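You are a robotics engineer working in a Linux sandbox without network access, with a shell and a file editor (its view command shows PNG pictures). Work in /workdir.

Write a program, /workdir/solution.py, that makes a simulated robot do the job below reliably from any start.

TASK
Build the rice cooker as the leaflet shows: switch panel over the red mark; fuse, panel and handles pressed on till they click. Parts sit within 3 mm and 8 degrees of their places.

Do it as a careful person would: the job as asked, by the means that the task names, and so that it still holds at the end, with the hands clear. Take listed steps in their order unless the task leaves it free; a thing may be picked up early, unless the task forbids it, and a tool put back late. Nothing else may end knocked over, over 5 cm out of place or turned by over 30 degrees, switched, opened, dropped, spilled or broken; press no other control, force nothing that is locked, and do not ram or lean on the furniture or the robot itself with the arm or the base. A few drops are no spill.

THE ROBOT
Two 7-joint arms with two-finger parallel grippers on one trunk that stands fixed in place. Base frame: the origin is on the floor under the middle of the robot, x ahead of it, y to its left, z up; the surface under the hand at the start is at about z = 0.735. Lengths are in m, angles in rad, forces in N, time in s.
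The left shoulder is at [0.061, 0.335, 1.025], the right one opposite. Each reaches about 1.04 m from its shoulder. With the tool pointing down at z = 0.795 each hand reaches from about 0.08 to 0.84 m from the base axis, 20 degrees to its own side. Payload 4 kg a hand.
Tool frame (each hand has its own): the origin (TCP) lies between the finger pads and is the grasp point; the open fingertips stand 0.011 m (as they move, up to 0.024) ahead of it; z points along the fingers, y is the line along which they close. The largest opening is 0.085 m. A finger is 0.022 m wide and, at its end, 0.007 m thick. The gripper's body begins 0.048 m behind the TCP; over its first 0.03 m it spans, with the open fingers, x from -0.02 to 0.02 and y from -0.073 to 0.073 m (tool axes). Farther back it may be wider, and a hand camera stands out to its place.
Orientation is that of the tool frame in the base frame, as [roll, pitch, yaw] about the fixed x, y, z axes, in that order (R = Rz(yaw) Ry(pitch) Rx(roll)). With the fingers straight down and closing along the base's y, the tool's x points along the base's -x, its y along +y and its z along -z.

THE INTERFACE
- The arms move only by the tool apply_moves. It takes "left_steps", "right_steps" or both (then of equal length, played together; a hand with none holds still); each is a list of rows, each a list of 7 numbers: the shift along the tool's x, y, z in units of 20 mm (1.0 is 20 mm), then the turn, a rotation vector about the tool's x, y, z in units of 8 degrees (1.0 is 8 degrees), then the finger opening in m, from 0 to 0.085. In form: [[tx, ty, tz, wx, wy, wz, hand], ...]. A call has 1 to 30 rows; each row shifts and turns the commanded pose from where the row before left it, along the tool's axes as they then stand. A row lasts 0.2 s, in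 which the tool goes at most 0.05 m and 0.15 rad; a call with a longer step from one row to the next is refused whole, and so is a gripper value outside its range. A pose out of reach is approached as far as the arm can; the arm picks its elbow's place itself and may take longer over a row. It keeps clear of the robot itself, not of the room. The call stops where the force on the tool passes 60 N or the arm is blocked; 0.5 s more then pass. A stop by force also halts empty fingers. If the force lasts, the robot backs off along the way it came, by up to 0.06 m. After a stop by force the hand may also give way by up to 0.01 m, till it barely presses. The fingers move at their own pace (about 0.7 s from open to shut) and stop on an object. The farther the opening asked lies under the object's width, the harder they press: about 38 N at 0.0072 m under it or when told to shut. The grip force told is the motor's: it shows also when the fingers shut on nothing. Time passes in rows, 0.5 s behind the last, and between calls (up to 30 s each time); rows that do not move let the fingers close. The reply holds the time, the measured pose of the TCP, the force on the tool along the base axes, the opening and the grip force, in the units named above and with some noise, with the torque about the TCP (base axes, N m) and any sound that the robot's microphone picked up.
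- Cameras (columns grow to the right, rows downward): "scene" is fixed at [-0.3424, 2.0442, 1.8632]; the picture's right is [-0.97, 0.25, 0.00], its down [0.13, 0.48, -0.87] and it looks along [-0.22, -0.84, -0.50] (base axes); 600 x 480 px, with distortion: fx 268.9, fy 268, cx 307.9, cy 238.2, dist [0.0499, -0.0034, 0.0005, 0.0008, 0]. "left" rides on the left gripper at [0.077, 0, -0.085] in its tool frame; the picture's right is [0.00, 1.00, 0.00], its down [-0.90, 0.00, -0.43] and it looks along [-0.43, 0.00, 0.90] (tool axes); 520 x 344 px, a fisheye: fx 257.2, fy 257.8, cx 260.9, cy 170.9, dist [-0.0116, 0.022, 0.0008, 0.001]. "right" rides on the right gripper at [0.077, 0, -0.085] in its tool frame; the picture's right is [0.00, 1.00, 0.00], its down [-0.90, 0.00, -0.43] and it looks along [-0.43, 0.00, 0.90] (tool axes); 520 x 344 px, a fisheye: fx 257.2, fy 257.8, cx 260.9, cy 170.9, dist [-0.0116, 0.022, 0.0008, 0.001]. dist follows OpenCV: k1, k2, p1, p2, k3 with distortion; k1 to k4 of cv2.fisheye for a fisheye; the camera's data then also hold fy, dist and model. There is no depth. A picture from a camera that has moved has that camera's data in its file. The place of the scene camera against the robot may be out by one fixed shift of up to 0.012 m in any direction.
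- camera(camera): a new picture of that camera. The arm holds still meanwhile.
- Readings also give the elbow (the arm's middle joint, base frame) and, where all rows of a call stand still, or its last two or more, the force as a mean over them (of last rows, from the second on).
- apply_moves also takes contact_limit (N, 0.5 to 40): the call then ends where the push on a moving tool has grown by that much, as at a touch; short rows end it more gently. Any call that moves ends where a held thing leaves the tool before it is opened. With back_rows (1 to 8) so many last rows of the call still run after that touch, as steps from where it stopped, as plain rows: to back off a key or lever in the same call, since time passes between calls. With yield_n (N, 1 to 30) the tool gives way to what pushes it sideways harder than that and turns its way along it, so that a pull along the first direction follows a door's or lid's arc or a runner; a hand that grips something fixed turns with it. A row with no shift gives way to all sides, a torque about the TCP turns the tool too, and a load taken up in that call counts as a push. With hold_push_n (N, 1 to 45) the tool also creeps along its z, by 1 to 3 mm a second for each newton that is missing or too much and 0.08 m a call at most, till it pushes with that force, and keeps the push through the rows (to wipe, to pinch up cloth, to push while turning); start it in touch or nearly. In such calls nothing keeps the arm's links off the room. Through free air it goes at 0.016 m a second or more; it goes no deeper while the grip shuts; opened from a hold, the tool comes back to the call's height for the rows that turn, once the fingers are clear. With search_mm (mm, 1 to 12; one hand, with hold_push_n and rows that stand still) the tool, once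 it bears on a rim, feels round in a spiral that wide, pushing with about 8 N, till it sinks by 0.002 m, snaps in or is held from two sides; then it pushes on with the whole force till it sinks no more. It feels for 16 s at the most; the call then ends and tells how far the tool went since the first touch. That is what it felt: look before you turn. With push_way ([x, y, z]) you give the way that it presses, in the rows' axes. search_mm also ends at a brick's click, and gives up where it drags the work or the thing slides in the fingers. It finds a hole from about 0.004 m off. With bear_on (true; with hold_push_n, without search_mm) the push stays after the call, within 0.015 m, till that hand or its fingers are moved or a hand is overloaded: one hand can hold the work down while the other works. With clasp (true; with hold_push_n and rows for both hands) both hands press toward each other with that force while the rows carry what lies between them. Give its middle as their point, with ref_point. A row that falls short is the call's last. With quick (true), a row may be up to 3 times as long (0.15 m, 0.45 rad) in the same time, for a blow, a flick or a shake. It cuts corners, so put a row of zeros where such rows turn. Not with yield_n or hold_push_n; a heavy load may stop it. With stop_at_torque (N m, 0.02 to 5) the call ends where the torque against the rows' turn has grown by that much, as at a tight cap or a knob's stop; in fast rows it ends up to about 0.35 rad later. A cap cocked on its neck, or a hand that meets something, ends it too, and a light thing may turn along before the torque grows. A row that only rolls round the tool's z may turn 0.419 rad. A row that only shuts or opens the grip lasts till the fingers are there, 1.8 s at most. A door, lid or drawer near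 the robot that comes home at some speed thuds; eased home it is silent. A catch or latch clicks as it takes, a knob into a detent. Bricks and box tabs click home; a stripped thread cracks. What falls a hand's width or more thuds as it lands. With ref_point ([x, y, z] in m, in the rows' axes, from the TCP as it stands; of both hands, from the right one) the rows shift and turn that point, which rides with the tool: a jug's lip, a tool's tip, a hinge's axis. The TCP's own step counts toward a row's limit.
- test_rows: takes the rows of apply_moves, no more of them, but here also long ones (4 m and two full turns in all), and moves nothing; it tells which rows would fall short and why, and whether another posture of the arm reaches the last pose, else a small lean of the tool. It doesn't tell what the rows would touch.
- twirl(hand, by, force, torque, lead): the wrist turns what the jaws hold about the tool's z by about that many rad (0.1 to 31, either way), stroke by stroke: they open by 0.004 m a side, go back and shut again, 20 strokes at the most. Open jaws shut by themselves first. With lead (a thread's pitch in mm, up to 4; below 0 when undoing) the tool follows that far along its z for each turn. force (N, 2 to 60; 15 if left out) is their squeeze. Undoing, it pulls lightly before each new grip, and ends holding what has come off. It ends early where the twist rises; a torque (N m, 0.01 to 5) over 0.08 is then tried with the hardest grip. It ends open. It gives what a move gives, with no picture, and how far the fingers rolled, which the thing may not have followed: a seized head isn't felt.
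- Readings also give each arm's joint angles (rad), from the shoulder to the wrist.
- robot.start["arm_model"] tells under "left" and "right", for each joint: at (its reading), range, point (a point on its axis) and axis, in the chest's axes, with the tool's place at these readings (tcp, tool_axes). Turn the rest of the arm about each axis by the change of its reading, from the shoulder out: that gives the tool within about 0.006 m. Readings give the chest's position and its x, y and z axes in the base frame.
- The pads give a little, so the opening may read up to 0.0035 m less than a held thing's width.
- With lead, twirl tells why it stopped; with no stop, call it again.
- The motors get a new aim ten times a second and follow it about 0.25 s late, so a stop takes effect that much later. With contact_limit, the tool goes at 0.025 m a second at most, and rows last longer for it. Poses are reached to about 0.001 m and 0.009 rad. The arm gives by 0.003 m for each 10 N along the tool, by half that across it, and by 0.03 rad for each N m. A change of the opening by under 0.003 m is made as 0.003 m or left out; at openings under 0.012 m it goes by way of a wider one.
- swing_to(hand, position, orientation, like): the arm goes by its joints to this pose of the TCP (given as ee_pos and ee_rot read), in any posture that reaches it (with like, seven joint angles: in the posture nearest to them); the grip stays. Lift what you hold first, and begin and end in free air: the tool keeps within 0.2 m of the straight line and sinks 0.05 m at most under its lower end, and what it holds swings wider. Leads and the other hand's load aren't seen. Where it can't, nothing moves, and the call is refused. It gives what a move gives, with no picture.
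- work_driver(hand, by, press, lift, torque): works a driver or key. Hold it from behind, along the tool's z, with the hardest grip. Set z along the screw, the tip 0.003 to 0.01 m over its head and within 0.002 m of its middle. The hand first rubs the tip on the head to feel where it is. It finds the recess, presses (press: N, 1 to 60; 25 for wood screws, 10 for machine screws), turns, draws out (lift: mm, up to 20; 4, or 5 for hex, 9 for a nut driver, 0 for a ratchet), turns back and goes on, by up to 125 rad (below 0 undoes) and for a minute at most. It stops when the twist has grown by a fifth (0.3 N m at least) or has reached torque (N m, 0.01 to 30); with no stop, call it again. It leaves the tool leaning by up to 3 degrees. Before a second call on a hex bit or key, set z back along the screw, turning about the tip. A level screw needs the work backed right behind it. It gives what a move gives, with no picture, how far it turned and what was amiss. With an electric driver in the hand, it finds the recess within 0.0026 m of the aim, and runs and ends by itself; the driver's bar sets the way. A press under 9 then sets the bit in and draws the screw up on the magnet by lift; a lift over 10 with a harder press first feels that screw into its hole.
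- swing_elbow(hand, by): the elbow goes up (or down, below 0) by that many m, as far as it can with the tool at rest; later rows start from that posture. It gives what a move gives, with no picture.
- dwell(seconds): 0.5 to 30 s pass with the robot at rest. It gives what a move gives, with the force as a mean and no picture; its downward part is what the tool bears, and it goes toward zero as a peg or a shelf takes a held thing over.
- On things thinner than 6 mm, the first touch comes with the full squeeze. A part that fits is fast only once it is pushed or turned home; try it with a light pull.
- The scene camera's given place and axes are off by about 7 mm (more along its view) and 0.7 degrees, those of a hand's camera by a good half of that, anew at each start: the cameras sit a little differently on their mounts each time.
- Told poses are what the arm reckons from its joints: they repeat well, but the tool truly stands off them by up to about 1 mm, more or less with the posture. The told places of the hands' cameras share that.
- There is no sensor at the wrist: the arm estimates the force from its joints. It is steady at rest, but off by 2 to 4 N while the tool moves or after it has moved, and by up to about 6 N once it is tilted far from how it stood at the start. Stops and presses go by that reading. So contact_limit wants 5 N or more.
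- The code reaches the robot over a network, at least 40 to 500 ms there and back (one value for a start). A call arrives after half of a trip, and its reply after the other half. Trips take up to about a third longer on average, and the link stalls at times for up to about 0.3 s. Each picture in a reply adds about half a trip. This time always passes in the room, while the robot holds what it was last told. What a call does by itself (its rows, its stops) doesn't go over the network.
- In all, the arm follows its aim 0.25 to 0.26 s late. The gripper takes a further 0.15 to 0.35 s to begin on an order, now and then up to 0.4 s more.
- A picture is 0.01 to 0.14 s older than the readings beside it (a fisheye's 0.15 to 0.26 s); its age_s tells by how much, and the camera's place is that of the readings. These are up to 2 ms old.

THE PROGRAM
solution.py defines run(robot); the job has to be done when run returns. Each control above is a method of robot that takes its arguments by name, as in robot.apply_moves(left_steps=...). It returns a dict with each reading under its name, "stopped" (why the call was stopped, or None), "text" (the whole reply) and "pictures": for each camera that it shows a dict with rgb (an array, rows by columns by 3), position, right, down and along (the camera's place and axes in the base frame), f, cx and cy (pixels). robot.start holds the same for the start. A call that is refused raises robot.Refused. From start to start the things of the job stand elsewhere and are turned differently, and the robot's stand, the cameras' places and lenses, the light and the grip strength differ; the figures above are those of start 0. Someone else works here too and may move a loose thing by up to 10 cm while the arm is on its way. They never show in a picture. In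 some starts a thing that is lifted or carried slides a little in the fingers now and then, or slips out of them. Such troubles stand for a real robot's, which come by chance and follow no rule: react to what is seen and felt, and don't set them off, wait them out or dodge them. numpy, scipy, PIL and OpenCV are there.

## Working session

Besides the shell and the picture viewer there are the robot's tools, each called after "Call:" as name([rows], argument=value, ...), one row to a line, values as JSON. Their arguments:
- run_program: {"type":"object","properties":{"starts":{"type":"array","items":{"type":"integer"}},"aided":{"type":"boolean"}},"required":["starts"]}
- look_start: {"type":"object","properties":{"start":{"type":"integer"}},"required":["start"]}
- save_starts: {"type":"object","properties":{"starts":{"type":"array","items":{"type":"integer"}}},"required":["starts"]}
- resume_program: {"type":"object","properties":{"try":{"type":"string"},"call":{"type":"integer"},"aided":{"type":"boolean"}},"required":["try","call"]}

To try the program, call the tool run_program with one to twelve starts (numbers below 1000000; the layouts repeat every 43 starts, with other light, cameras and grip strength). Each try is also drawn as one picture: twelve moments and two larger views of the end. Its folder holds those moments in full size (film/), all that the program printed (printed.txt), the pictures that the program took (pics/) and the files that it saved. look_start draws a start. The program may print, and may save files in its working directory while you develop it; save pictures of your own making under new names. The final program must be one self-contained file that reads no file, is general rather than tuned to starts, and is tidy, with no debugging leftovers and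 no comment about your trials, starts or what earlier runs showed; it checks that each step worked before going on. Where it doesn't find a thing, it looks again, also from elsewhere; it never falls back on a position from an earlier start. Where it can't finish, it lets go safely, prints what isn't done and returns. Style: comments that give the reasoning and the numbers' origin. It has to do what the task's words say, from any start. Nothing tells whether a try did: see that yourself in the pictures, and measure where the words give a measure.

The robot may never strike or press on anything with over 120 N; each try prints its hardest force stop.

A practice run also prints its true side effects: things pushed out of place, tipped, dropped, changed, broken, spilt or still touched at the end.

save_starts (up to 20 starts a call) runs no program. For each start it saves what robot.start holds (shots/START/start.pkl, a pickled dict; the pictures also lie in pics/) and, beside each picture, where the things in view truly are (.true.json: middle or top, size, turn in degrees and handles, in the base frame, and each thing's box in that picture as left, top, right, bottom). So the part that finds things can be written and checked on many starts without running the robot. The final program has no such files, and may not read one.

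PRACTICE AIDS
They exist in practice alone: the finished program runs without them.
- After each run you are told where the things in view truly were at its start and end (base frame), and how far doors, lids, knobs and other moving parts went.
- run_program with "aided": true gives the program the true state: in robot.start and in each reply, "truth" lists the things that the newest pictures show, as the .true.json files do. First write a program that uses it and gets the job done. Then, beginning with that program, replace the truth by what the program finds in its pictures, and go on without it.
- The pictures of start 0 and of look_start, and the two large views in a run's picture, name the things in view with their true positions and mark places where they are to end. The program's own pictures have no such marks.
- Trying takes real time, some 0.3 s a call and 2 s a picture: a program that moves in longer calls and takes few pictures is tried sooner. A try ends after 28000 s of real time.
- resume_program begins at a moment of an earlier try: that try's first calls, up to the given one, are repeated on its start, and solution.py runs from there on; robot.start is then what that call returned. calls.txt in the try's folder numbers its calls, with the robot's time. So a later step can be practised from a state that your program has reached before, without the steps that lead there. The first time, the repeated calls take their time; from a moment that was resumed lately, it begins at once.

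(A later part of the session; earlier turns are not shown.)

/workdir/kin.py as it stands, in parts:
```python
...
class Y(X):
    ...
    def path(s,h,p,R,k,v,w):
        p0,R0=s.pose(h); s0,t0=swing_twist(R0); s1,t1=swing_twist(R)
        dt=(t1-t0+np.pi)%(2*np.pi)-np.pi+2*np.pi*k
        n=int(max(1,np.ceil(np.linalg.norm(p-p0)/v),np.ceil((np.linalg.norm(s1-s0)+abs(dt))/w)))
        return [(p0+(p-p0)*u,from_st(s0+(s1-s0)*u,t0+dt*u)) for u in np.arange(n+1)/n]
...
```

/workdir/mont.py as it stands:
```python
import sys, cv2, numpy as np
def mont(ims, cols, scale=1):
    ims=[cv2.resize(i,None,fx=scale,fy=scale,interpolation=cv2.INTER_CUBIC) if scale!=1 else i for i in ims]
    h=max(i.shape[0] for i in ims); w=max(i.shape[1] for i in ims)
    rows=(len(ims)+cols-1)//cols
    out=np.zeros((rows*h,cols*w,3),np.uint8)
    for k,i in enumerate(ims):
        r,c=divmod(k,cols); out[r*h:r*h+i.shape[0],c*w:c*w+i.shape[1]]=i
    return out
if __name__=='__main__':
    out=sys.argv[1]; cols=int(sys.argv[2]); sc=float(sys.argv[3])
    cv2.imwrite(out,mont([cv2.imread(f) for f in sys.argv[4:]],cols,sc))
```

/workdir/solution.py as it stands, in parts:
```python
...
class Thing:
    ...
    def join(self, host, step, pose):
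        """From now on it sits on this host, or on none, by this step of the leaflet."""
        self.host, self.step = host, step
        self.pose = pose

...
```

```bash
cd /workdir; grep -n "^TRIES\|^CONVINCING\|^CERTAIN\|^PLENTY" solution.py; sed -n '/^def borne_out/,/^def /p' solution.py; grep -n "check_loose_things\|refit_host\|self.locate(" solution.py; sed -n '/    def take_stock/,/    def /p' solution.py; cat src/dev.py; cat dl.py; python - <<'E'
import re
L=[l.split() for l in open('/workdir/runs/071_start686/calls.txt')]
print(len(L)); print(' '.join(f"{l[0]}({l[1]})" for l in L if 'camera' in l[-1]))
E
```

```text
609:CONVINCING, CERTAIN = 0.4, 0.6            # a bare mat shows 0.1, a part in full light 0.8
610:PLENTY = 50                               # fewer samples than this may fit by chance
1790:TRIES = 10                                    # mishaps for each step; a slip may count as two
def borne_out(thing, fit, shots, others):
    """A fair fit needs the right colour as well. A good one does not: glare can bleach a part."""
    return fit.share > CERTAIN or fit.share > CONVINCING and has_colour(thing, shots, others)


def edge_field(kind, area, shots, masks, z):
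1862:        self.check_loose_things(hand.look())
1973:    def check_loose_things(self, shot):
2039:                self.locate(thing, shot)
2055:    def refit_host(self, host, shot, screens=()):
2099:        self.refit_host(host, shot)
2119:        self.locate(thing, self.approach(hand, raised(thing.pose @ grip.pose, HOVER), grip.opening))
2169:        self.locate(thing, hand.look())
2236:            self.refit_host(host, shot)
2266:            self.refit_host(host, self.approach(hand, above, move.grip.opening))
2295:                    self.refit_host(thing, shot)
2312:                self.refit_host(thing, shot)
2313:                self.refit_host(guide, shot, [Thing(brim, other.pose) for kind, brim in BRIMS.items()
    def take_stock(self):
        """Look over the whole bench: forget what is no longer in its place, find what is missing.
        While something stays missing, more pictures are taken from elsewhere."""
        bench = self.bench
        if not bench.furniture:
            self.find_bench()
        shots = [hand.look() if self.rounds else hand.shot for hand in self.hands]
        for enough in (CERTAIN, CONVINCING):
            shots += self.look_around()
            if not bench.things:
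                pads = [find_pads(hand.eye, shots) for hand in self.hands]
                for kind in LARGE:
                    bench.things += candidates(kind, 1, bench.corners, BENCH_Z, shots, self.around(None))
                calibrate(bench.things, shots, bench.furniture, pads)
                mat = find_mat(shots)
                bench.furnish(bench.mat if mat is None else mat)
            bench.things = [thing for thing in bench.things if self.still_there(thing, shots)]
            for kind in COUNTS:
                if len(self.all(kind)) < COUNTS[kind]:
                    self.search(kind, shots, enough)
            if len(bench.things) == sum(COUNTS.values()):
                return

    def still_there(self, thing, shots):


# ================================================================ development hooks (not in the final file)
import pickle, traceback, time
LOG = []
NOTES = []
NAMES = {'rice cooker base': BASE, 'ceramic post': POST, 'switch arm': LEVER, 'sensor spring': SPRING,
         'heating plate': PLATE, 'pot sensor': SENSOR, 'rice cooker shell': SHELL, 'inner pot': POT,
         'rice cooker lid': LID, 'thermal fuse': FUSE, 'switch panel': PANEL, 'side handle': HANDLE}


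class Spy:
    def __init__(self, robot):
        self._robot, self.start, self.Refused = robot, robot.start, robot.Refused
        self.calls = 0
        self.last = robot.start
        self.now = robot.start.get("time_s", 0)
        self.truth = robot.start.get("truth") or []
        LOG.append(("start", {}, robot.start))

    def __getattr__(self, name):
        def call(**kw):
            reply = getattr(self._robot, name)(**kw)
            self.calls += 1
            self.last = reply
            self.now = reply.get("time_s", self.now)
            if name == "camera":
                self.truth = reply.get("truth") or []
            LOG.append((name, kw, reply))
            extra = {k: v for k, v in reply.items() if k not in KNOWN and not k.startswith(("left", "right", "chest", "stopped in"))}
            why = reply.get("stopped") or ""
            if why and "changed by as much" not in why:
                extra["open"] = reply.get("left_opening"), reply.get("right_opening")
            if "changed by as much as was asked" in why:
                why = ""
            if extra or why:
                print(f"    [{self.calls}] {name}", why, extra or "")
            return reply
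        return call


KNOWN = {"head pan, tilt", "stops so far", "stopped", "text", "time_s", "truth", "pictures", "taken"}


def against_truth(thing, axes=np.eye(3)):
    kind = thing.kind
    centre = carry(thing.pose, (kind.low + kind.high) / 2)
    same = [t for t in SPY.truth if NAMES.get(t["name"]) is kind]
    if not same:
        return ""
    t = min(same, key=lambda t: np.linalg.norm(t["centre"] - centre))
    return f"| t-e {np.round((t['centre'] - centre) @ axes / MM, 1)} tilt {t['tilt']}"


def faces_truth(thing):
    for t in SPY.truth:
        if NAMES.get(t["name"]) is thing.kind:
            axes = turn(t["yaw"] * DEG * Z) @ turn(t["tilt"] * DEG * X)
            return f"z agree {axes[:, 2] @ thing.pose[:3, 2]:.1f} y agree {axes[:, 1] @ thing.pose[:3, 1]:.1f}"


def found_note(thing, share):
    if JOB.rounds > 1 or share < 0.6:
        print(f"  found {thing.kind.name} {share:.2f}", np.round(thing.middle / MM), np.round(thing.pose[2, :3]))


def note(tag, thing, fit, before, shot, axes=np.eye(3)):
    move = (thing.middle - carry(before, thing.kind.middle)) @ axes / MM
    twist = turn_vector(thing.pose[:3, :3] @ before[:3, :3].T) @ axes / DEG
    print(f"  [{SPY.calls}] {tag} {thing.kind.name.split()[-1]} {fit.share:.2f}/{fit.count} d{np.round(move, 1)} r{np.round(twist, 1)}",
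          against_truth(thing, axes))
    NOTES.append((SPY.calls, tag, thing.kind.name, thing.pose, before, shot.eye.error,
                  [(t.kind.name, t.pose) for t in JOB.bench.things if t is not thing], shot.eye.gain, tuple(fit)))


def tell(move, final):
    thing = move.thing
    pick, put = thing.pose @ move.grip.pose, move.goal @ move.grip.pose
    (h0, l0), (h1, l1) = heading_and_lean(pick), heading_and_lean(put)
    print(f"[{SPY.calls}] t={SPY.now:.0f} {thing.kind.name} {'SEAT' if final else 'down'} {move.hand.side} w{move.grip.width / MM:.0f}",
          np.round(thing.middle / MM), f"h{h0 / DEG:.0f} l{np.linalg.norm(l0) / DEG:.0f} ->", np.round(move.goal[:3, 3] / MM),
          f"h{h1 / DEG:.0f} l{np.linalg.norm(l1) / DEG:.0f}")


SNAPS = {}
RESUME = None


def snapshot(job, step):
    things = job.bench.things
    SNAPS[SPY.calls] = dict(
        step=[s is step for s in STEPS].index(True), mat=job.bench.mat, start={k: v for k, v in FIRST.items() if k != "truth"}, rounds=job.rounds,
        things=[(t.kind.name, t.pose, things.index(t.host) if t.host else None, STEPS.index(t.step) if t.step else None, t.faces_known) for t in things],
        hands=[(h.aim, h.asked, h.eye.error, h.eye.gain, h.pose, h.angles, h.opening) for h in job.hands])


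def restore(robot, snap):
    global JOB, FIRST
    FIRST = robot.start = snap["start"]
    job = Job(robot)
    kinds = {k.name: k for k in COUNTS}
    job.bench.furnish(snap["mat"])
    job.rounds = snap["rounds"]
    job.bench.things[:] = [Thing(kinds[t[0]], t[1]) for t in snap["things"]]
    for kind in (BASE, SHELL, None):
      for thing, (_, pose, host, step, known) in zip(job.bench.things, snap["things"]):
        if kind in (None, thing.kind):
            thing.host = None if host is None else job.bench.things[host]
            thing.pose, thing.step, thing.faces_known = pose, None if step is None else STEPS[step], known
    for h, values in zip(job.hands, snap["hands"]):
        h.aim, h.asked, h.eye.error, h.eye.gain, h.pose, h.angles, h.opening = values
    return job, STEPS[snap["step"]:]


def experiment(job, steps):
    job.build((Trouble,))
    job.withdraw((Trouble,))


_run = run
_init = Job.__init__


def _new_init(self, robot):
    global JOB
    JOB = self
    _init(self, robot)


Job.__init__ = _new_init


def run(robot):
    global SPY
    global FIRST
    SPY = Spy(robot)
    FIRST = robot.start
    np.set_printoptions(precision=4, suppress=True, linewidth=200)
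    import builtins
    out = open("dev.txt", "w")
    real = builtins.print
    globals()["print"] = lambda *a, **k: (real(*a, **k, file=out), out.flush())
    try:
        if RESUME:
            SPY.calls = RESUME[1]
            experiment(*restore(SPY, pickle.load(open(f"/workdir/runs/{RESUME[0]}/snaps.pkl", "rb"))[RESUME[1]]))
        else:
            _run(SPY)
    except Exception:
        print(traceback.format_exc())
        real(traceback.format_exc()[-200:])
    real("end", SPY.calls, round(SPY.now), "left", len(JOB.steps_left()))
    with open("log.pkl", "wb") as f:
        pickle.dump(LOG, f)
    with open("notes.pkl", "wb") as f:
        pickle.dump(NOTES, f)
    with open("snaps.pkl", "wb") as f:
        pickle.dump(SNAPS, f)
from lib import *
import pickle,glob,time
from mont import mont
np.set_printoptions(precision=4,suppress=True,linewidth=200)
def load(run,start='*'):
    d=glob.glob(f'/workdir/runs/{run:03d}_start{start}')[0]
    L=pickle.load(open(d+'/log.pkl','rb'))
    eyes={'left':Eye(),'right':Eye()};shots=[];last=None
    for i,(n,k,r) in enumerate(L):
        if 'left_opening' in r: last=r
        for h in('left','right'):
            if h in r.get('pictures',{}):
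                s=Shot(r['pictures'][h],eyes[h],raised(frame(last[h+'_ee_pos'],Rotation.from_euler('xyz',last[h+'_ee_rot']).as_matrix()),-SAG),last[h+'_opening']);s.side=h;s.truth=r.get('truth');s.call=i;shots.append(s)
    return L,shots
NAMES={'rice cooker base':BASE,'ceramic post':POST,'switch arm':LEVER,'sensor spring':SPRING,'heating plate':PLATE,'pot sensor':SENSOR,'rice cooker shell':SHELL,'inner pot':POT,'rice cooker lid':LID,'thermal fuse':FUSE,'switch panel':PANEL,'side handle':HANDLE}
def truths(shots):
    out=[]
    for s in shots:
        for t in s.truth or []:
            if t['name'] in NAMES and not any(o['name']==t['name'] and np.linalg.norm(np.subtract(o['centre'],t['centre']))<.01 for o in out): out.append(t)
    return out
def draw(shot,things,scale=2,others=None,col=(0,255,0)):
    im=cv2.resize(shot.rgb[...,::-1],None,fx=scale,fy=scale,interpolation=cv2.INTER_CUBIC)
    for t in things:
        e=shot.edges_of(t,[o for o in (others or things) if o is not t])
        if len(e):
            for p in shot.project(carry(t.pose,e[:,:3])):
                cv2.circle(im,tuple(np.round(((p+.5)*scale-.5)*16).astype(int)),10,col,-1,cv2.LINE_AA,4)
    return im

SURVEYS=[(9,2)]+[(10,s) for s in (0,3,4,5,14,15,17,18)]
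def from_truth(t):
    k=NAMES[t['name']];yaw=t['yaw']*DEG;c=np.array(t['centre'])
    if k is HANDLE: yaw+=np.pi/2
    rest=turn(np.pi/2*X) if t['tilt']>45 else np.eye(3)
    ax=turn(yaw*Z)@rest
    return Thing(k,frame(c-ax@((k.low+k.high)/2),ax))
def on_bench(t):
    t.pose[2,3]+=BENCH_Z-carry(t.pose,t.kind.skin)[:,2].min();return t
def err(th,T):
    t=min((t for t in T if t.kind is th.kind),key=lambda t:np.linalg.norm(t.middle-th.middle))
    a=min(apart(t.pose@s,th.pose)[1] for s in th.kind.alike)/DEG
    return (th.middle-t.middle)/MM,a
def old(run,eyes):
    log,_=pickle.load(open(f'/workdir/runs/{run:03d}_start0/log.pkl','rb'));out=[]
    for name,cam,pic,rd,tr in log:
        s=Shot(pic,eyes[cam],rd[cam+'_opening']);s.name=name;s.side=cam;s.truth=tr;out.append(s)
    return out
def crop(shot,things,centre,half=70,scale=4,others=None,gamma=1,dots=True):
    c=shot.project(np.array(centre)); x0,y0=int(c[0])-half,int(c[1])-half
    M=np.array([[scale,0,-scale*x0+(scale-1)/2],[0,scale,-scale*y0+(scale-1)/2]],float)
    im=cv2.warpAffine((255*(shot.rgb[...,::-1]/255)**gamma).astype(np.uint8),M,(2*half*scale,)*2,flags=cv2.INTER_CUBIC)
    for t in things if dots else []:
        e=shot.edges_of(t,[o for o in (others or things) if o is not t])
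        if len(e):
            for p in shot.project(carry(t.pose,e[:,:3])):
                cv2.circle(im,tuple(np.round((M@[*p,1])*16).astype(int)),14,(0,255,0),-1,cv2.LINE_AA,4)
    return im
KINDS={k.name:k for k in COUNTS}
def notes(run,start='*'):
    d=glob.glob(f'/workdir/runs/{run:03d}_start{start}')[0]
    return pickle.load(open(d+'/notes.pkl','rb'))
def shot_at(shots,call): return next(s for s in shots if s.call==call)
def tr(s,name): return [(t['centre'],t['yaw'],t['tilt'],t['foot_top_z']) for t in s.truth if name in t['name']]
1201
6(17.9) 8(20.5) 10(24.3) 12(27.4) 16(36.9) 19(40.9) 22(44.7) 24(47.8) 26(79.4) 31(83.8) 35(92.1) 40(96.7) 43(100.4) 47(106.4) 49(108.7) 50(108.8) 53(112.3) 55(114.2) 57(116.2) 59(118.1) 62(125.4) 64(127.1) 66(129.2) 69(132.4) 72(154.2) 74(156.8) 76(160.7) 78(163.8) 82(172.8) 84(175.5) 86(178.6) 88(182.5) 91(203.6) 95(209.6) 100(217.2) 105(221.9) 112(234.6) 115(238.5) 119(243.7) 124(251.5) 129(255.7) 136(268.6) 139(272.0) 143(277.2) 148(285.3) 153(289.8) 159(302.7) 162(308.9) 167(316.9) 170(320.7) 174(326.1) 179(333.7) 183(337.1) 189(348.5) 193(352.6) 197(359.8) 200(366.4) 204(372.1) 209(379.9) 213(389.5) 220(401.0) 223(404.3) 228(412.3) 231(416.1) 235(421.5) 240(429.3) 244(434.1) 250(444.9) 255(457.1) 260(465.1) 264(477.0) 268(482.5) 270(484.8) 271(484.9) 274(488.9) 276(490.6) 278(492.8) 280(494.7) 283(502.8) 285(504.4) 287(506.9) 289(508.8) 292(529.9) 294(531.7) 296(534.8) 299(539.3) 302(547.0) 304(549.7) 306(553.5) 308(556.8) 311(582.6) 315(588.2) 317(590.5) 318(590.6) 321(594.6) 323(596.2) 325(598.3) 327(600.2) 330(608.3) 332(610.7) 334(613.5) 337(616.2) 340(635.5) 342(637.4) 344(640.5) 347(644.8) 350(652.3) 352(654.5) 354(658.3) 356(661.4) 359(687.8) 364(694.1) 366(696.4) 367(696.5) 370(700.4) 372(702.9) 374(705.0) 376(707.6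) 379(715.8) 381(718.2) 383(721.2) 385(723.7) 388(745.5) 393(752.5) 398(760.8) 401(764.8) 408(775.9) 412(781.0) 416(788.1) 419(793.1) 423(799.1) 428(806.9) 433(811.5) 446(838.0) 450(843.4) 455(851.1) 460(856.0) 467(870.3) 471(878.6) 475(884.0) 480(891.8) 485(896.4) 491(909.0) 494(914.0) 498(919.3) 503(926.7) 508(932.0) 515(945.1) 518(948.1) 522(955.2) 525(959.5) 530(965.5) 535(973.1) 539(976.9) 546(990.0) 548(993.0) 549(993.1) 551(998.4) 554(1002.5) 556(1005.7) 558(1009.5) 561(1017.8) 563(1020.5) 565(1023.6) 567(1026.7) 569(1043.2) 573(1049.9) 577(1058.2) 581(1065.7) 585(1073.4) 589(1080.8) 592(1085.3) 595(1087.5) 600(1095.7) 605(1101.2) 612(1117.6) 615(1124.3) 618(1126.5) 620(1132.4) 623(1134.5) 625(1136.6) 628(1138.7) 630(1141.4) 634(1146.7) 639(1154.5) 644(1160.4) 653(1178.1) 654(1178.2) 657(1181.2) 659(1183.6) 661(1185.7) 663(1188.4) 666(1196.4) 668(1198.3) 670(1200.4) 673(1202.9) 676(1218.4) 679(1221.4) 681(1227.2) 684(1229.3) 686(1231.9) 690(1238.6) 693(1241.6) 696(1243.7) 698(1246.6) 702(1251.9) 707(1260.2) 712(1266.1) 721(1283.7) 722(1283.8) 725(1288.1) 727(1290.7) 729(1293.9) 731(1297.7) 734(1306.0) 736(1308.7) 738(1311.7) 740(1314.8) 743(1329.6) 746(1331.8) 748(1338.5) 751(1340.6) 754(1344.6) 759(1352.1) 762(1355.8) 765(1358.6) 767(1361.3) 771(1366.6) 776(1375.0) 781(1380.9) 790(1398.5) 791(1398.6) 794(1401.6) 796(1403.3) 798(1406.2) 800(1408.8) 803(1416.9) 805(1419.3) 807(1421.4) 810(1424.6) 813(1439.4) 816(1441.7) 818(1448.4) 821(1450.4) 823(1453.0) 827(1459.7) 830(1462.7) 833(1464.8) 835(1467.5) 839(1472.8) 844(1480.4) 849(1486.3) 859(1511.3) 862(1513.7) 864(1519.7) 867(1521.8) 870(1531.0) 873(1533.1) 875(1536.3) 880(1543.2) 885(1551.8) 890(1557.2) 903(1586.6) 906(1588.9) 908(1595.2) 911(1597.3) 913(1604.5) 917(1610.0) 922(1618.1) 927(1624.4) 933(1634.8) 937(1645.3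) 941(1652.7) 944(1659.3) 948(1666.7) 951(1670.2) 955(1676.6) 958(1682.8) 962(1688.2) 967(1696.0) 971(1701.7) 977(1712.4) 981(1719.1) 985(1725.7) 988(1732.6) 993(1737.5) 998(1746.9) 1002(1751.0) 1007(1758.8) 1011(1767.5) 1016(1771.8) 1028(1802.1) 1031(1804.4) 1033(1810.4) 1036(1812.5) 1038(1815.3) 1043(1819.9) 1050(1836.3) 1053(1838.5) 1055(1844.6) 1058(1846.8) 1061(1851.2) 1064(1853.3) 1066(1856.0) 1070(1859.0) 1075(1866.9) 1080(1872.2) 1088(1895.8) 1090(1901.8) 1093(1904.0) 1095(1910.0) 1098(1912.1) 1100(1915.6) 1105(1919.2) 1112(1933.4) 1115(1935.5) 1117(1941.6) 1120(1943.8) 1122(1947.0) 1127(1950.6) 1134(1964.5) 1137(1966.6) 1139(1972.6) 1142(1974.7) 1144(1977.1) 1147(1979.1) 1149(1982.3) 1154(1987.4) 1159(1995.2) 1163(2000.6) 1170(2017.0) 1172(2023.3) 1175(2025.4) 1177(2031.4) 1180(2033.5) 1182(2036.0) 1185(2038.1) 1192(2054.9) 1195(2057.0) 1197(2063.0) 1200(2065.1)
```

```bash
cd /workdir; sed -n 2078,2330p solution.py; python - <<'E'
import glob,cv2,os
from mont import mont
d='/workdir/runs/071_start686/pics/'
fs=sorted([f for f in glob.glob(d+'*.png')],key=lambda f:int(os.path.basename(f).split('_')[0]))
print(len(fs)); print([os.path.basename(f)[:-4] for f in fs][150:290])
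E
```

```text
            thing.pose, swings = before, np.arange(-16, 17, 2) * DEG
            fit = refit(thing, [shot], self.around(thing), doubt, {2: spans[2], 3: swings, 4: swings[::2]},
                        axes, carry(shot.tool, tip_ahead(hand.width) * Z))
        if fit.share < CONVINCING or fit.count < PLENTY / 2:
            thing.pose = before
            if fit.count >= PLENTY / 2:                   # else the fingers hide it
                raise Trouble(f"the {thing.kind.name} is not in the fingers as it was taken")
        hand.hold = inverse(shot.tool) @ thing.pose

    def slide(self, hand, shot):
        """How far the load seems to have slid down between the pads; 1 mm is within the error."""
        thing, held = hand.load, shot.tool @ hand.hold
        with supposing(thing, held):
            sweep(thing, [shot], self.around(thing), {2: np.arange(0, -thing.kind.bite - MM / 2, -MM)})
            length = held[2, 3] - thing.pose[2, 3]
        return length if length > 1.5 * MM else 0

    def sits(self, thing, host, seat, shot):
        """Whether the picture shows the thing in its seat. Seen at a slant, a part that has stayed
        too high seems shifted as well. Once it has been felt to go home three times, a poor fit
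        is put down to the light."""
        self.refit_host(host, shot)
        thing.pose = host.pose @ seat
        doubt = np.r_[2 * MM, 2 * MM, 0, 0, 0, 0 if thing.kind.round else 3 * DEG]
        shifts, swings = np.linspace(-6, 6, 11) * MM, np.linspace(-15, 15, 13) * DEG
        fit = refit(thing, [shot], self.around(thing), doubt,
                    {0: shifts, 1: shifts, 5: [0] if thing.kind.round else swings})
        off, twist = apart(thing.pose, host.pose @ seat)
        if only_look_alike(thing, [shot], self.around(thing)):
            thing.faces_known = False
            return False
        seen = fit.share > (CERTAIN if self.seatings[self.steps_left()[0]] < 3 else CONVINCING)
        if thing.kind is SPRING:
            seen = fit.share > CONVINCING and on_its_pin(thing, shot)
        return seen and off < SEATED and twist < 5 * DEG

    # ------------------------------------------------------------ taking and giving

    def take(self, move):
        """Look, grip and lift. The fingers are asked 8 mm too far, which gives their full force."""
        thing, hand, grip = move.thing, move.hand, move.grip
        self.locate(thing, self.approach(hand, raised(thing.pose @ grip.pose, HOVER), grip.opening))
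        pick = thing.pose @ grip.pose
        if self.bench.gap(hand, [pick], hand_balls(grip.opening), thing) < -2 * MM:
            raise Trouble(f"the {thing.kind.name} lies too near its neighbour for this grip")
        hand.ease_to(raised(pick, 30 * MM))
        hand.sink_to(pick[2, 3], 3 * MM)
        if hand.pose[2, 3] > pick[2, 3] + 3.5 * MM:       # nearer, they have only grazed the bench
            raise Trouble(f"the fingers met something over the {thing.kind.name}")
        hand.grip(grip.width - 8 * MM)
        hand.width, hand.origin = grip.width, thing.pose
        if not hand.holds():
            raise Trouble(f"the fingers did not close on the {thing.kind.name}")
        self.handled.add(thing.kind)
        thing.faces_known = not thing.kind.marks          # wherever it ends, they are read anew
        hand.load, hand.hold = thing, inverse(hand.pose) @ raised(thing.pose, GIVE)
        hand.hold[1, 3] -= (hand.hold @ grip.pose)[1, 3]  # the fingers have centred it
        hand.ease_to(raised(pick, 20 * MM), 4 * MM)
        self.refit_load(hand, hand.look())
        # An edge that has stayed on the bench means a grip too shallow to hold it once it hangs free.
        if carry(thing.pose - hand.origin, thing.kind.skin)[:, 2].min() < 5 * MM:
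            raise Trouble(f"the {thing.kind.name} has not come up with the hand")

    def let_go(self, hand, thing):
        """The fingers open just enough, and fully only once they are clear of everything."""
        hand.load = None
        hand.grip(hand.opening + thing.kind.release)
        closing = hand.aim[:3, 1]                         # the fingers rise along their pads
        hand.ease_to(frame(HOVER * unit(Z - closing * closing[2])) @ hand.aim)
        if self.bench.gap(hand, [hand.aim], hand_balls(OPEN), thing) > 5 * MM:
            hand.grip(OPEN)

    def lower(self, hand, goal):
        """Lower the load slowly, so that the parts' chamfers have time to guide it.
        Returns how far it stays above the goal."""
        height = (goal @ inverse(hand.hold))[2, 3]
        hand.sink_to(height - GIVE, 1.1 * MM)
        return hand.pose[2, 3] - height

    def set_down(self, hand, goal):
        thing = hand.load
        self.travel(hand, raised(goal @ inverse(hand.hold), HOVER))
        hand.play([hand.aim] * 2)
        self.refit_load(hand, hand.look())
        hand.ease_to(raised(goal @ inverse(hand.hold), 14 * MM))
        self.lower(hand, goal)
        self.let_go(hand, thing)
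        if np.abs(goal[2, :3]).max() < np.cos(20 * DEG):
            self.bench.things.remove(thing)
            raise Trouble(f"the {thing.kind.name} had to be toppled")
        thing.pose = goal
        self.locate(thing, hand.look())

    def put_back(self, hand):
        """Set the load down where it was taken; by touch, since it may have slid or swung.
        The pot may even swing until it hangs by its flange, its whole diagonal under the fingers."""
        thing, put, hand.width = hand.load, hand.origin @ inverse(hand.hold), hand.opening
        aside, twist = np.linalg.norm((thing.pose - hand.origin)[:2, 3]), apart(thing.pose, hand.origin)[1]
        if aside > 15 * MM or twist > 10 * DEG:           # else it has only just been lifted
            level = put[2, 3] + HOVER
            if thing.kind is POT:
                level = BENCH_Z + OVER_ALL + 2 * POT.reach
                hand.ease_to(hand.chain.drawn_in(raised(hand.aim, level - hand.aim[2, 3])))
            self.travel(hand, hand.chain.drawn_in(raised(put, level - put[2, 3])))
        hand.sink_to(put[2, 3] - 3 * MM, 2 * MM)
        if thing.kind is POT and hand.pose[2, 3] > put[2, 3] + 2 * FLANGE_SLIDE:
            self.stand_up(hand, raised(put, FLANGE_SLIDE), hand.origin)
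        self.let_go(hand, thing)
        thing.pose = hand.origin

    def stand_up(self, hand, end, rest):
        """A load that hangs by its rim has touched down with its far edge. An arc about the place
        where that edge was before brings it upright into its old rest."""
        hand.load = None                                  # on the way it pries the fingers apart
        across = 2 * (rest - end)[:3, 3] * (1, 1, 0)
        edge = np.r_[end[:2, 3], BENCH_Z] + across
        radius = np.linalg.norm(end[:3, 3] - edge)
        tilts = np.arccos(np.minimum((np.array([hand.pose[2, 3], end[2, 3]]) - BENCH_Z) / radius, 1))
        arc = [frame(edge + radius * (np.cos(tilt) * Z - np.sin(tilt) * unit(across)), hand.aim[:3, :3])
               for tilt in np.linspace(*tilts, 25)]
        hand.ease_to(raised(hand.aim, 10 * MM))
        hand.ease_to(raised(arc[0], hand.aim[2, 3] - arc[0][2, 3]))
        hand.play(arc, feeling=True)
        hand.sink_to(BENCH_Z, 2 * MM)

    def shift(self, move):
        """Carry a part to another place on the bench."""
        self.take(move)
        self.set_down(move.hand, move.goal)

    def push_clear(self, thing):
        """Push a part that no grip gets at into the open. It turns on the way, so it has to be
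        looked for afterwards."""
        hand, poses = self.planner.push(thing) or (None, None)
        if hand:
            self.approach(hand, poses[0] @ frame(-BACK * Z), 0)
            with suppress(Trouble):
                hand.ease_to(poses[0])
                hand.play(poses, feeling=True)
            hand.ease_to(hand.aim @ frame(-BACK * Z))

    def insert(self, hand, step, host, seat):
        """Line the load up over its seat and lower it until it is home. The chamfers are too
        blunt to guide a gripped part, so where it stays on the rim it is lifted and tried aside."""
        def over_seat(height):
            return raised(host.pose @ seat @ inverse(hand.hold), step.drop + height)

        # The panel comes down 3 mm from the shell: if it had swung, its foot would catch the rim.
        if step.kind is PANEL:
            self.travel(hand, hand.chain.drawn_in(over_seat(SHELL.high[2] + WIDE_BERTH)))
            hand.play([hand.aim] * 2)
            self.refit_load(hand, hand.look())
        self.travel(hand, over_seat(step.hover))
        hand.clicked = False
        for trials in TRIALS:
            hand.ease_to(over_seat(step.hover))
            shot = hand.look()
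            self.refit_load(hand, shot)
            self.refit_host(host, shot)
            slide = 0 if trials is TRIALS[0] else self.slide(hand, shot)
            height = step.hover - 4 * MM
            for trial in trials:
                hand.ease_to(frame(hand.aim[:3, :2] @ trial * (1, 1, 0)) @ over_seat(height))
                left = self.lower(hand, raised(host.pose @ seat, step.drop))
                if left < HOME + slide or hand.clicked:
                    return
                height = left + 3 * MM
                hand.ease_to(raised(hand.aim, 3 * MM), 3 * MM)
            hand.ease_to(raised(hand.aim, 7 * MM), 3 * MM)
        raise Trouble(f"the {step.kind.name} does not go into its seat")

    def press_home(self, hand, host):
        """Press ever harder until it clicks; such catches take up to 30 N. The ledges overhang the
        base, so there the push leans inward by 0.3 of its force, or the cooker would tip."""
        start, inward = hand.aim, unit((host.middle - hand.load.middle) * (1, 1, 0)) * (host.kind is SHELL)
        for force in (14, 18, 22, 27, 32, 38):
            if not hand.clicked:
                hand.push(force, frame(0.3 * force * SIDEWAYS * inward) @ start)
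        hand.push(TOUCH, start)
        if not hand.clicked:
            raise Trouble(f"the {hand.load.kind.name} does not click")

    def seat(self, move, step, host):
        """Carry a part to its seat. Returns whether it is done; pot and lid still need centring."""
        thing, hand = move.thing, move.hand
        seat = inverse(host.pose) @ raised(move.goal, -step.drop)
        if host.kind is SHELL:                            # once in the hand, the part hides its seat
            above = raised(move.goal @ move.grip.pose, HOVER)
            self.refit_host(host, self.approach(hand, above, move.grip.opening))
        self.take(move)
        self.insert(hand, step, host, seat)
        self.seatings[step] += 1
        if step.clicks:
            self.press_home(hand, host)
        self.let_go(hand, thing)
        thing.pose = host.pose @ seat
        if step.clicks:
            return True
        return self.sits(thing, host, seat, hand.look()) and step.kind not in (POT, LID)

    def shove(self, thing, way, length):
        """Push a seated thing this far with the side of the shut fingers, if a hand gets there.
        On the far side of the work it may have to lean, fingertips outward, to reach."""
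        def start():
            # Leaning over the knob, the fingers meet its upper edge first.
            early = (thing.kind.high[2] - height) * np.tan(lean) if radius < 0 else 0
            axes = tool_axes(heading, lean * np.sign(radius) * np.cross(way, Z) + slant * way)
            tip = thing.pose[:3, 3] + (radius - PAD - early - run_up) * way + height * Z
            return frame(tip - tip_ahead(0) * axes[:, 2], axes)

        (radius, height), run_up, along = SHOVES[thing.kind], 6 * MM, np.arctan2(way[1], way[0])
        slants, leans = np.radians((0, 8, -8, 16, -16)), np.radians((0, 8, 16))   # across and along the way
        for slant, lean, heading, hand in itertools.product(slants, leans, (along, along + np.pi),
                                                            (self.right, self.left)):
            if self.planner.visit(hand, hand.aim, hand.angles, start(), HOVER, 0) is not None:
                shot = self.approach(hand, raised(start(), HOVER), 0)
                with suppress(Trouble):                   # a tipped shell fits badly from so near
                    self.refit_host(thing, shot)
                hand.ease_to(raised(start(), HOVER))
                hand.sink_to(start()[2, 3], 3 * MM)
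                if not hand.stopped:
                    hand.ease_to(frame((run_up + length) * way) @ start(), 1.5 * MM)
                    hand.ease_to(start())
                hand.ease_to(raised(start(), HOVER))
                return True
        return False

    def offset(self, thing, guide):
        """The level way from the thing's axis to the guide's. It is taken from two opposite
        sides, so that the errors of the camera and of the model's heights cancel."""
        ways = []
        for heading in (90, -90):
            shot = self.look_down(thing, heading)
            if shot:
                self.refit_host(thing, shot)
                self.refit_host(guide, shot, [Thing(brim, other.pose) for kind, brim in BRIMS.items()
                                              for other in self.all(kind)])
                ways.append((guide.pose - thing.pose)[:3, 3] * (1, 1, 0))
        if not ways:
            raise Trouble(f"the {thing.kind.name} cannot be seen from above")
        return np.mean(ways, axis=0)

    def centre(self, thing, guide, allowed=CENTRED):
        """Push a thing that has play in its seat onto the guide's axis. Returns how far it stays off."""
        off, lost = self.offset(thing, guide), 0.5 * MM   # so much of a push goes into the arm's give
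        for _ in range(6):
            way, length = unit(off), np.linalg.norm(off)
            if length < allowed or not self.shove(thing, way, length + lost):
                break
            off = self.offset(thing, guide)
            lost = np.clip(lost + 0.6 * off @ way, -MM, 2.5 * MM)
        return np.linalg.norm(off)

344
['562_right', '565_right', '569_right', '572_right', '577_right', '582_right', '586_right', '594_right', '596_left', '597_right', '599_right', '602_right', '604_right', '606_right', '609_left', '611_left', '613_left', '615_left', '618_left', '622_left', '626_right', '630_right', '634_left', '638_left', '641_left', '644_left', '649_left', '655_left', '662_left', '665_right', '668_right', '670_right', '673_right', '675_right', '678_right', '680_right', '684_right', '689_right', '695_right', '704_left', '705_right', '708_right', '710_right', '712_right', '714_right', '717_left', '719_left', '721_left', '724_left', '727_right', '731_right', '733_right', '736_right', '738_right', '742_right', '745_right', '748_right', '750_right', '754_right', '759_right', '764_right', '773_left', '774_right', '778_right', '780_right', '782_right', '784_right', '787_left', '789_left', '791_left', '793_left', '796_right', '799_right', '801_right', '804_right', '807_right', '812_right', '816_right', '819_right', '821_right', '825_right', '830_right', '835_right', '844_left', '845_right', '848_right', '850_right', '852_right', '854_right', '857_left', '859_left', '861_left', '864_left', '868_right', '871_right', '873_right', '876_right', '878_right', '882_right', '885_right', '888_right', '890_right', '894_right', '899_right', '904_right', '914_right', '918_right', '920_right', '923_right', '926_left', '929_left', '931_left', '936_left', '941_left', '946_left', '959_right',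 '962_right', '965_right', '968_right', '970_right', '974_right', '979_right', '984_right', '990_right', '994_right', '998_right', '1001_right', '1005_right', '1008_right', '1012_right', '1016_right', '1020_right', '1025_right', '1029_right', '1035_right', '1039_right', '1043_right', '1046_right', '1051_right', '1056_right']
```

```bash
cd /workdir; python - <<'E'
import glob,cv2,os
from mont import mont
d='/workdir/runs/071_start686/pics/'
ims=[]
for n in ['680_right','689_right','695_right','750_right','759_right','764_right','821_right','830_right','835_right','890_right','899_right','904_right']:
    im=cv2.imread(d+n+'.png'); cv2.putText(im,n,(5,16),0,.6,(255,0,255),2); ims.append(im)
cv2.imwrite('v/a.png',mont(ims,3))
E
```

```text
(no output)
```

View /workdir/v/a.png

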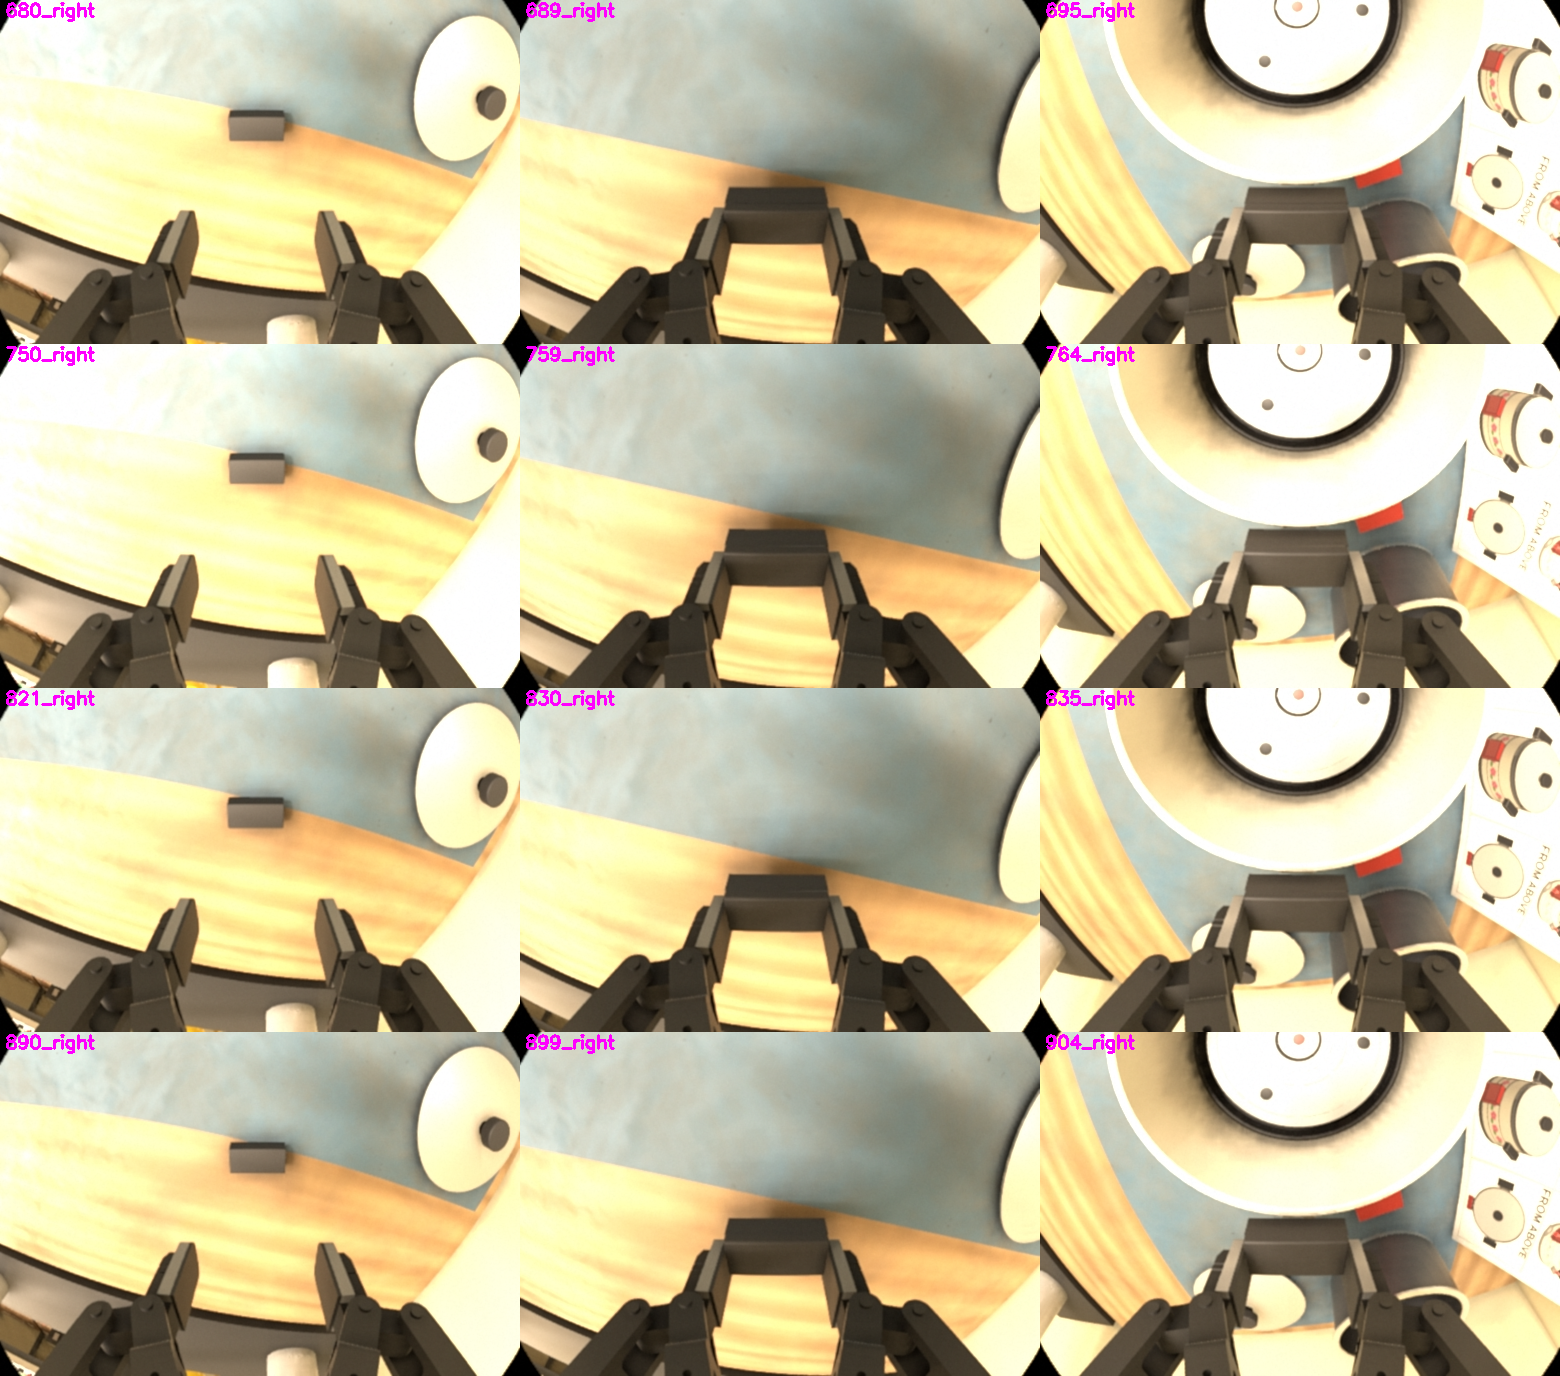

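```bash
cd /workdir; cat src/p2_vision.py
```

```text
# ---------------------------------------------------------------- pictures

def sample(image, pixels, mode=cv2.INTER_LINEAR):
    return cv2.remap(image, pixels.astype(np.float32), None, mode, borderMode=cv2.BORDER_REPLICATE)


class Eye:
    """What is learnt about one hand's camera: how it really sits, and its colour cast."""

    def __init__(self):
        self.error = np.zeros(6)      # shift and turn, in the camera's own axes
        self.gain = np.ones(3)


class Shot:
    """One fisheye picture of a hand camera. Its place is reckoned from the pose of the tool, not
    taken as told, so that what is seen and where the hand goes share the arm's errors."""

    def __init__(self, picture, eye, tool, opening):
        self.picture, self.eye, self.tool = picture, eye, tool
        self.rgb, self.lens = picture["rgb"], picture["dist"]
        self.focal = np.array([picture["f"], picture["fy"]])
        self.centre = np.array([picture["cx"], picture["cy"]])
        self.screens = [] if opening is None else hand_screens(opening)

    @property
    def pose(self):
        return self.tool @ MOUNT @ frame(self.eye.error[:3], turn(self.eye.error[3:]))

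    @property
    def place(self):
        return self.pose[:3, 3]

    @cached_property
    def _light(self):
        """The square root evens out the contrast of edges in light and in shadow."""
        return cv2.GaussianBlur(np.sqrt(self.rgb.astype(np.float32) / 255 + 0.01), (0, 0), 0.6)

    @cached_property
    def _yellow(self):
        """The spring's coils glitter all over; only its hue shows where it ends."""
        _, green, blue = cv2.split(cv2.GaussianBlur(np.float32(self.rgb * self.eye.gain + 10), (0, 0), 0.6))
        return np.dstack([0.3 * np.clip(np.log(green / blue), 0.05, 0.6)] * 3)

    def tones(self, kind):
        """The picture in which to look for the edges of this kind of part."""
        return self._yellow if kind.colour == "gold" else self._light

    def _stretch(self, angle):
        return 1 + sum(k * angle ** (2 * i + 2) for i, k in enumerate(self.lens))

    def project(self, points):
        local = carry(inverse(self.pose), points)
        off_axis = np.hypot(local[..., 0], local[..., 1]) + 1e-12
        angle = np.minimum(np.arctan2(off_axis, local[..., 2]), 1.6)
        scale = angle * self._stretch(angle) / off_axis
        return self.centre + self.focal * local[..., :2] * scale[..., None]

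    def rays(self, pixels):
        flat = (pixels - self.centre) / self.focal
        angle = stretched = np.linalg.norm(flat, axis=-1)
        for _ in range(4):
            angle = stretched / self._stretch(angle)
        local = np.concatenate([unit(flat) * np.sin(angle)[..., None], np.cos(angle)[..., None]], -1)
        return local @ self.pose[:3, :3].T

    def covers(self, pixels):
        """The picture's corners are black from 1.05 focal lengths on."""
        size = np.array(self.rgb.shape[1::-1])
        return (np.all((pixels > 4) & (pixels < size - 5), axis=-1)
                & (np.linalg.norm((pixels - self.centre) / self.focal, axis=-1) < 1.02))

    def free_run(self, rays, things):
        """How far the rays go before they meet the hand or one of the things."""
        eye, local = carry(inverse(self.tool), self.place), rays @ self.tool[:3, :3]
        return np.min([box.hit(eye, local) for box in self.screens]
                      + [thing.hit(self.place, rays) for thing in things], axis=0)

    def open_view(self, things):
        """A mask of the picture: 1 where neither the hand nor one of the things is in the way."""
        shape = self.rgb.shape[1::-1]
        grid = np.stack(np.meshgrid(*[np.arange(1.5, size, 4) for size in shape]), -1)
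        pixels = grid.reshape(-1, 2)
        free = self.covers(pixels) & np.isinf(self.free_run(self.rays(pixels), things))
        return cv2.resize(free.reshape(grid.shape[:2]).astype(np.float32), shape)

    def shows(self, points, things):
        length = np.linalg.norm(points - self.place, axis=1)
        return (self.covers(self.project(points))
                & (self.free_run(unit(points - self.place), things) > length - 0.5 * MM))

    def edges_of(self, thing, others):
        """The thing's edge samples that should be in sight, in its own frame."""
        kind, eye = thing.kind, carry(inverse(thing.pose), self.place)
        edges = np.vstack([kind.edges, *(tube.flanks(eye) for tube in kind.flanked),
                           *(kind.sole if thing.pose[2, 2] < 0.7 else [])])
        return edges[self.shows(carry(thing.pose, edges[:, :3]), [thing, *others])]

    def outline(self, pose, edges):
        """Pixels of the edge samples, and their normals (inward) in the picture."""
        pixels = self.project(carry(pose, edges[:, :3]))
        along = unit(self.project(carry(pose, edges[:, :3] + 0.1 * MM * edges[:, 3:6])) - pixels)
        return pixels, np.c_[along[:, 1], -along[:, 0]]

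    def colour_at(self, points):
        return sample(self.rgb, self.project(points)[None])[0] * self.eye.gain


# ---------------------------------------------------------------- fitting a part's pose to its edges

FAINT = 0.025       # a step in tone over one pixel that stands clear of the cameras' grain

# The task gives about 4 mm, more along the view, and 0.4 degrees for a hand camera's mount.
MOUNT_DOUBT = np.r_[3 * MM, 3 * MM, 5 * MM, [0.4 * DEG] * 3]

Fit = namedtuple("Fit", "share count")    # the share of the visible edge samples that were found
CONVINCING, CERTAIN = 0.4, 0.6            # a bare mat shows 0.1, a part in full light 0.8
PLENTY = 50                               # fewer samples than this may fit by chance
CLOSE = (5, 4, 3, 2, 1.5)                 # search widths in pixels for a close picture


def edge_strength(steps, polarity):
    """The strength of steps in tone (last axis: colours), nil where they go the wrong way."""
    wrong = polarity * steps.sum(-1) < 0
    return np.where(wrong, 0, np.linalg.norm(steps, axis=-1))


def snap(tones, pixels, normals, polarity, reach):
    """The strongest edge within reach of each pixel along its normal: offset and strength."""
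    offsets = np.arange(-reach - 0.75, reach + 0.76, 0.25)
    path = pixels[:, None] + offsets[:, None] * normals[:, None]
    sideways = 0.7 * normals[:, None, ::-1] * (1, -1)
    profile = sum(sample(tones, path + k * sideways, cv2.INTER_CUBIC) for k in (-1, 0, 1)) / 3
    strength = edge_strength(profile[:, 4:] - profile[:, :-4], polarity[:, None])
    before, at, after = strength[:, :-2], strength[:, 1:-1], strength[:, 2:]
    offsets = offsets[3:-3]
    # Only true peaks count, and of two alike the nearer one.
    rank = np.where((at >= before) & (at > after), at, 0) * np.exp(-0.5 * (offsets / reach) ** 2)
    best = np.arange(len(pixels)), rank.argmax(1)
    bend = before[best] - 2 * at[best] + after[best] - 1e-9
    shift = np.clip(0.5 * (before[best] - after[best]) / bend, -1, 1)
    return offsets[best[1]] + 0.25 * shift, np.where(rank[best] > 0, at[best], 0)


def with_riders(things, others):
    """The things and what is mounted on them, each with all that may hide it. The edges of
    what is mounted on a thing count as its own."""
    return [(thing, [other for other in things + others if other is not thing])
            for thing in things + [other for other in others if other.host in things]]


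def sweep(thing, shots, others, spans, axes=np.eye(3), pivot=None):
    """Move the thing to the best of a grid of poses. spans: {degree of freedom: values}."""
    start, pivot = thing.pose, thing.middle if pivot is None else pivot
    steps = np.zeros((np.prod([len(values) for values in spans.values()]), 6))
    steps[:, list(spans)] = list(itertools.product(*spans.values()))
    score = np.zeros(len(steps))
    turns, group = np.unique(steps[:, 3:], axis=0, return_inverse=True)
    for shot in shots:
        smooth = cv2.GaussianBlur(shot.tones(thing.kind), (0, 0), 0.7)
        slopes = [cv2.Sobel(smooth, -1, 1 - i, i, scale=1 / 8) for i in range(2)]
        for index, (part, screens) in itertools.product(range(len(turns)), with_riders([thing], others)):
            thing.pose = nudged(start, np.r_[0, 0, 0, turns[index]], axes, pivot)
            edges, members = shot.edges_of(part, screens), group.ravel() == index
            if len(edges):
                _, normals = shot.outline(part.pose, edges)
                shifts = steps[members, :3] @ axes.T
                pixels = shot.project(carry(part.pose, edges[:, :3]) + shifts[:, None])
                slope = sum(sample(slopes[i], pixels) * normals[:, i, None] for i in range(2))
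                strength = edge_strength(slope, edges[:, 6])
                # A blank surface scores about 0.25, and so must an edge that is out of sight.
                score[members] += (strength / (strength + FAINT) - 0.25).sum(1)
    thing.pose = nudged(start, steps[score.argmax()], axes, pivot)


def refine(things, shots, others, doubt, axes=np.eye(3), reaches=(3, 2, 1.5, 1.5), pads=()):
    """Least-squares fit of the things' poses to the edges near their outlines.

    doubt: how far off each of the six degrees of freedom (in these axes) may be; 0 holds it.
    pads: pictures of the open fingers; the mounts of these cameras are then fitted as well."""
    pairs = [(shot, thing, screens) for shot in shots for thing, screens in with_riders(things, others)]
    pairs += [(shot, Thing(PADS, shot.tool), []) for shot in pads]
    eyes = [shot.eye for shot in pads]
    starts, errors = [(thing.pose, thing.middle) for thing in things], [eye.error for eye in eyes]
    scale = np.array([doubt] * len(things) + [MOUNT_DOUBT] * len(eyes), float)
    free = np.nonzero(scale)

    def adopt(values):
        steps = np.zeros(scale.shape)
        steps[free] = values * scale[free]
        for thing, (start, pivot), step in zip(things, starts, steps):
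            thing.pose = nudged(start, step, axes, pivot)
        for eye, error, step in zip(eyes, errors, steps[len(things):]):
            eye.error = error + step

    def misses():
        return np.concatenate([((shot.project(carry(thing.pose, points)) - found) * normals).sum(1)
                               for shot, thing, points, found, normals in matches])

    values = np.zeros(len(free[0]))
    for reach in reaches:
        matches, strengths, worths = [], [], []
        for shot, thing, screens in pairs:
            edges = shot.edges_of(thing, screens)
            if len(edges):
                pixels, normals = shot.outline(thing.pose, edges)
                offset, strength = snap(shot.tones(thing.kind), pixels, normals, edges[:, 6], reach)
                matches.append((shot, thing, edges[:, :3], pixels + offset[:, None] * normals, normals))
                strengths.append(strength)
                # The pads alone are free of the arm's error of up to 1 mm, which a whole picture shares.
                worths.append(np.full(len(edges), 100 if thing.kind is PADS else 1))
        if not matches:
            return Fit(0, 0)
        strength, miss, slopes = np.concatenate(strengths), misses(), []
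        for probe in np.eye(len(values)) * 1e-3:
            adopt(values + probe)
            slopes.append((misses() - miss) / 1e-3)
        slopes, change = np.reshape(slopes, (len(values), len(miss))).T, np.zeros(len(values))
        for _ in range(5):
            # Neighbouring samples err together, so each counts as good to one pixel only.
            weight = np.concatenate(worths) * strength ** 2 / (strength ** 2 + (2 * FAINT) ** 2)
            weight = weight / (1 + ((miss + slopes @ change) / (reach / 3)) ** 2)
            change = -np.linalg.solve(slopes.T * weight @ slopes + np.eye(len(values)),
                                      slopes.T @ (weight * miss) + values)
        values = values + change
        adopt(values)
    return Fit(np.mean((np.abs(misses()) < 1.1) & (strength > FAINT)), len(strength))


def settle(thing, shots, others, shift=6 * MM, swing=6 * DEG):
    """Fit a thing that rests on something level and is within shift and swing of its pose."""
    kind = thing.kind
    upright_round = kind.round and abs(thing.pose[2, 2]) > 0.9
    slides = np.linspace(-shift, shift, 2 * int(np.ceil(shift / (1.2 * MM))) + 1)
    swings = np.linspace(-swing, swing, 2 * int(np.ceil(swing * kind.reach / (2.5 * MM))) + 1)
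    sweep(thing, shots, others, {0: slides, 1: slides, 5: [0] if upright_round else swings})
    return refine([thing], shots, others, (3 * MM, 3 * MM, 0, 0, 0, 0 if upright_round else 5 * DEG))


def refit(thing, shots, others, doubt, spans, axes=np.eye(3), pivot=None):
    """Fit a thing from its pose, and in case it has slid, from the best of a grid of poses
    (see sweep). That second fit counts only if it is clearly the better one."""
    start = thing.pose
    near, near_pose = refine([thing], shots, others, doubt, axes, CLOSE), thing.pose
    thing.pose = start
    sweep(thing, shots, others, spans, axes, pivot)
    wide = refine([thing], shots, others, doubt, axes, CLOSE)
    # Two standard errors of a share are one over the root of the count at the most.
    if wide.count > PLENTY and wide.share > max(near.share + wide.count ** -0.5, CERTAIN):
        return wide
    thing.pose = near_pose
    return near
```

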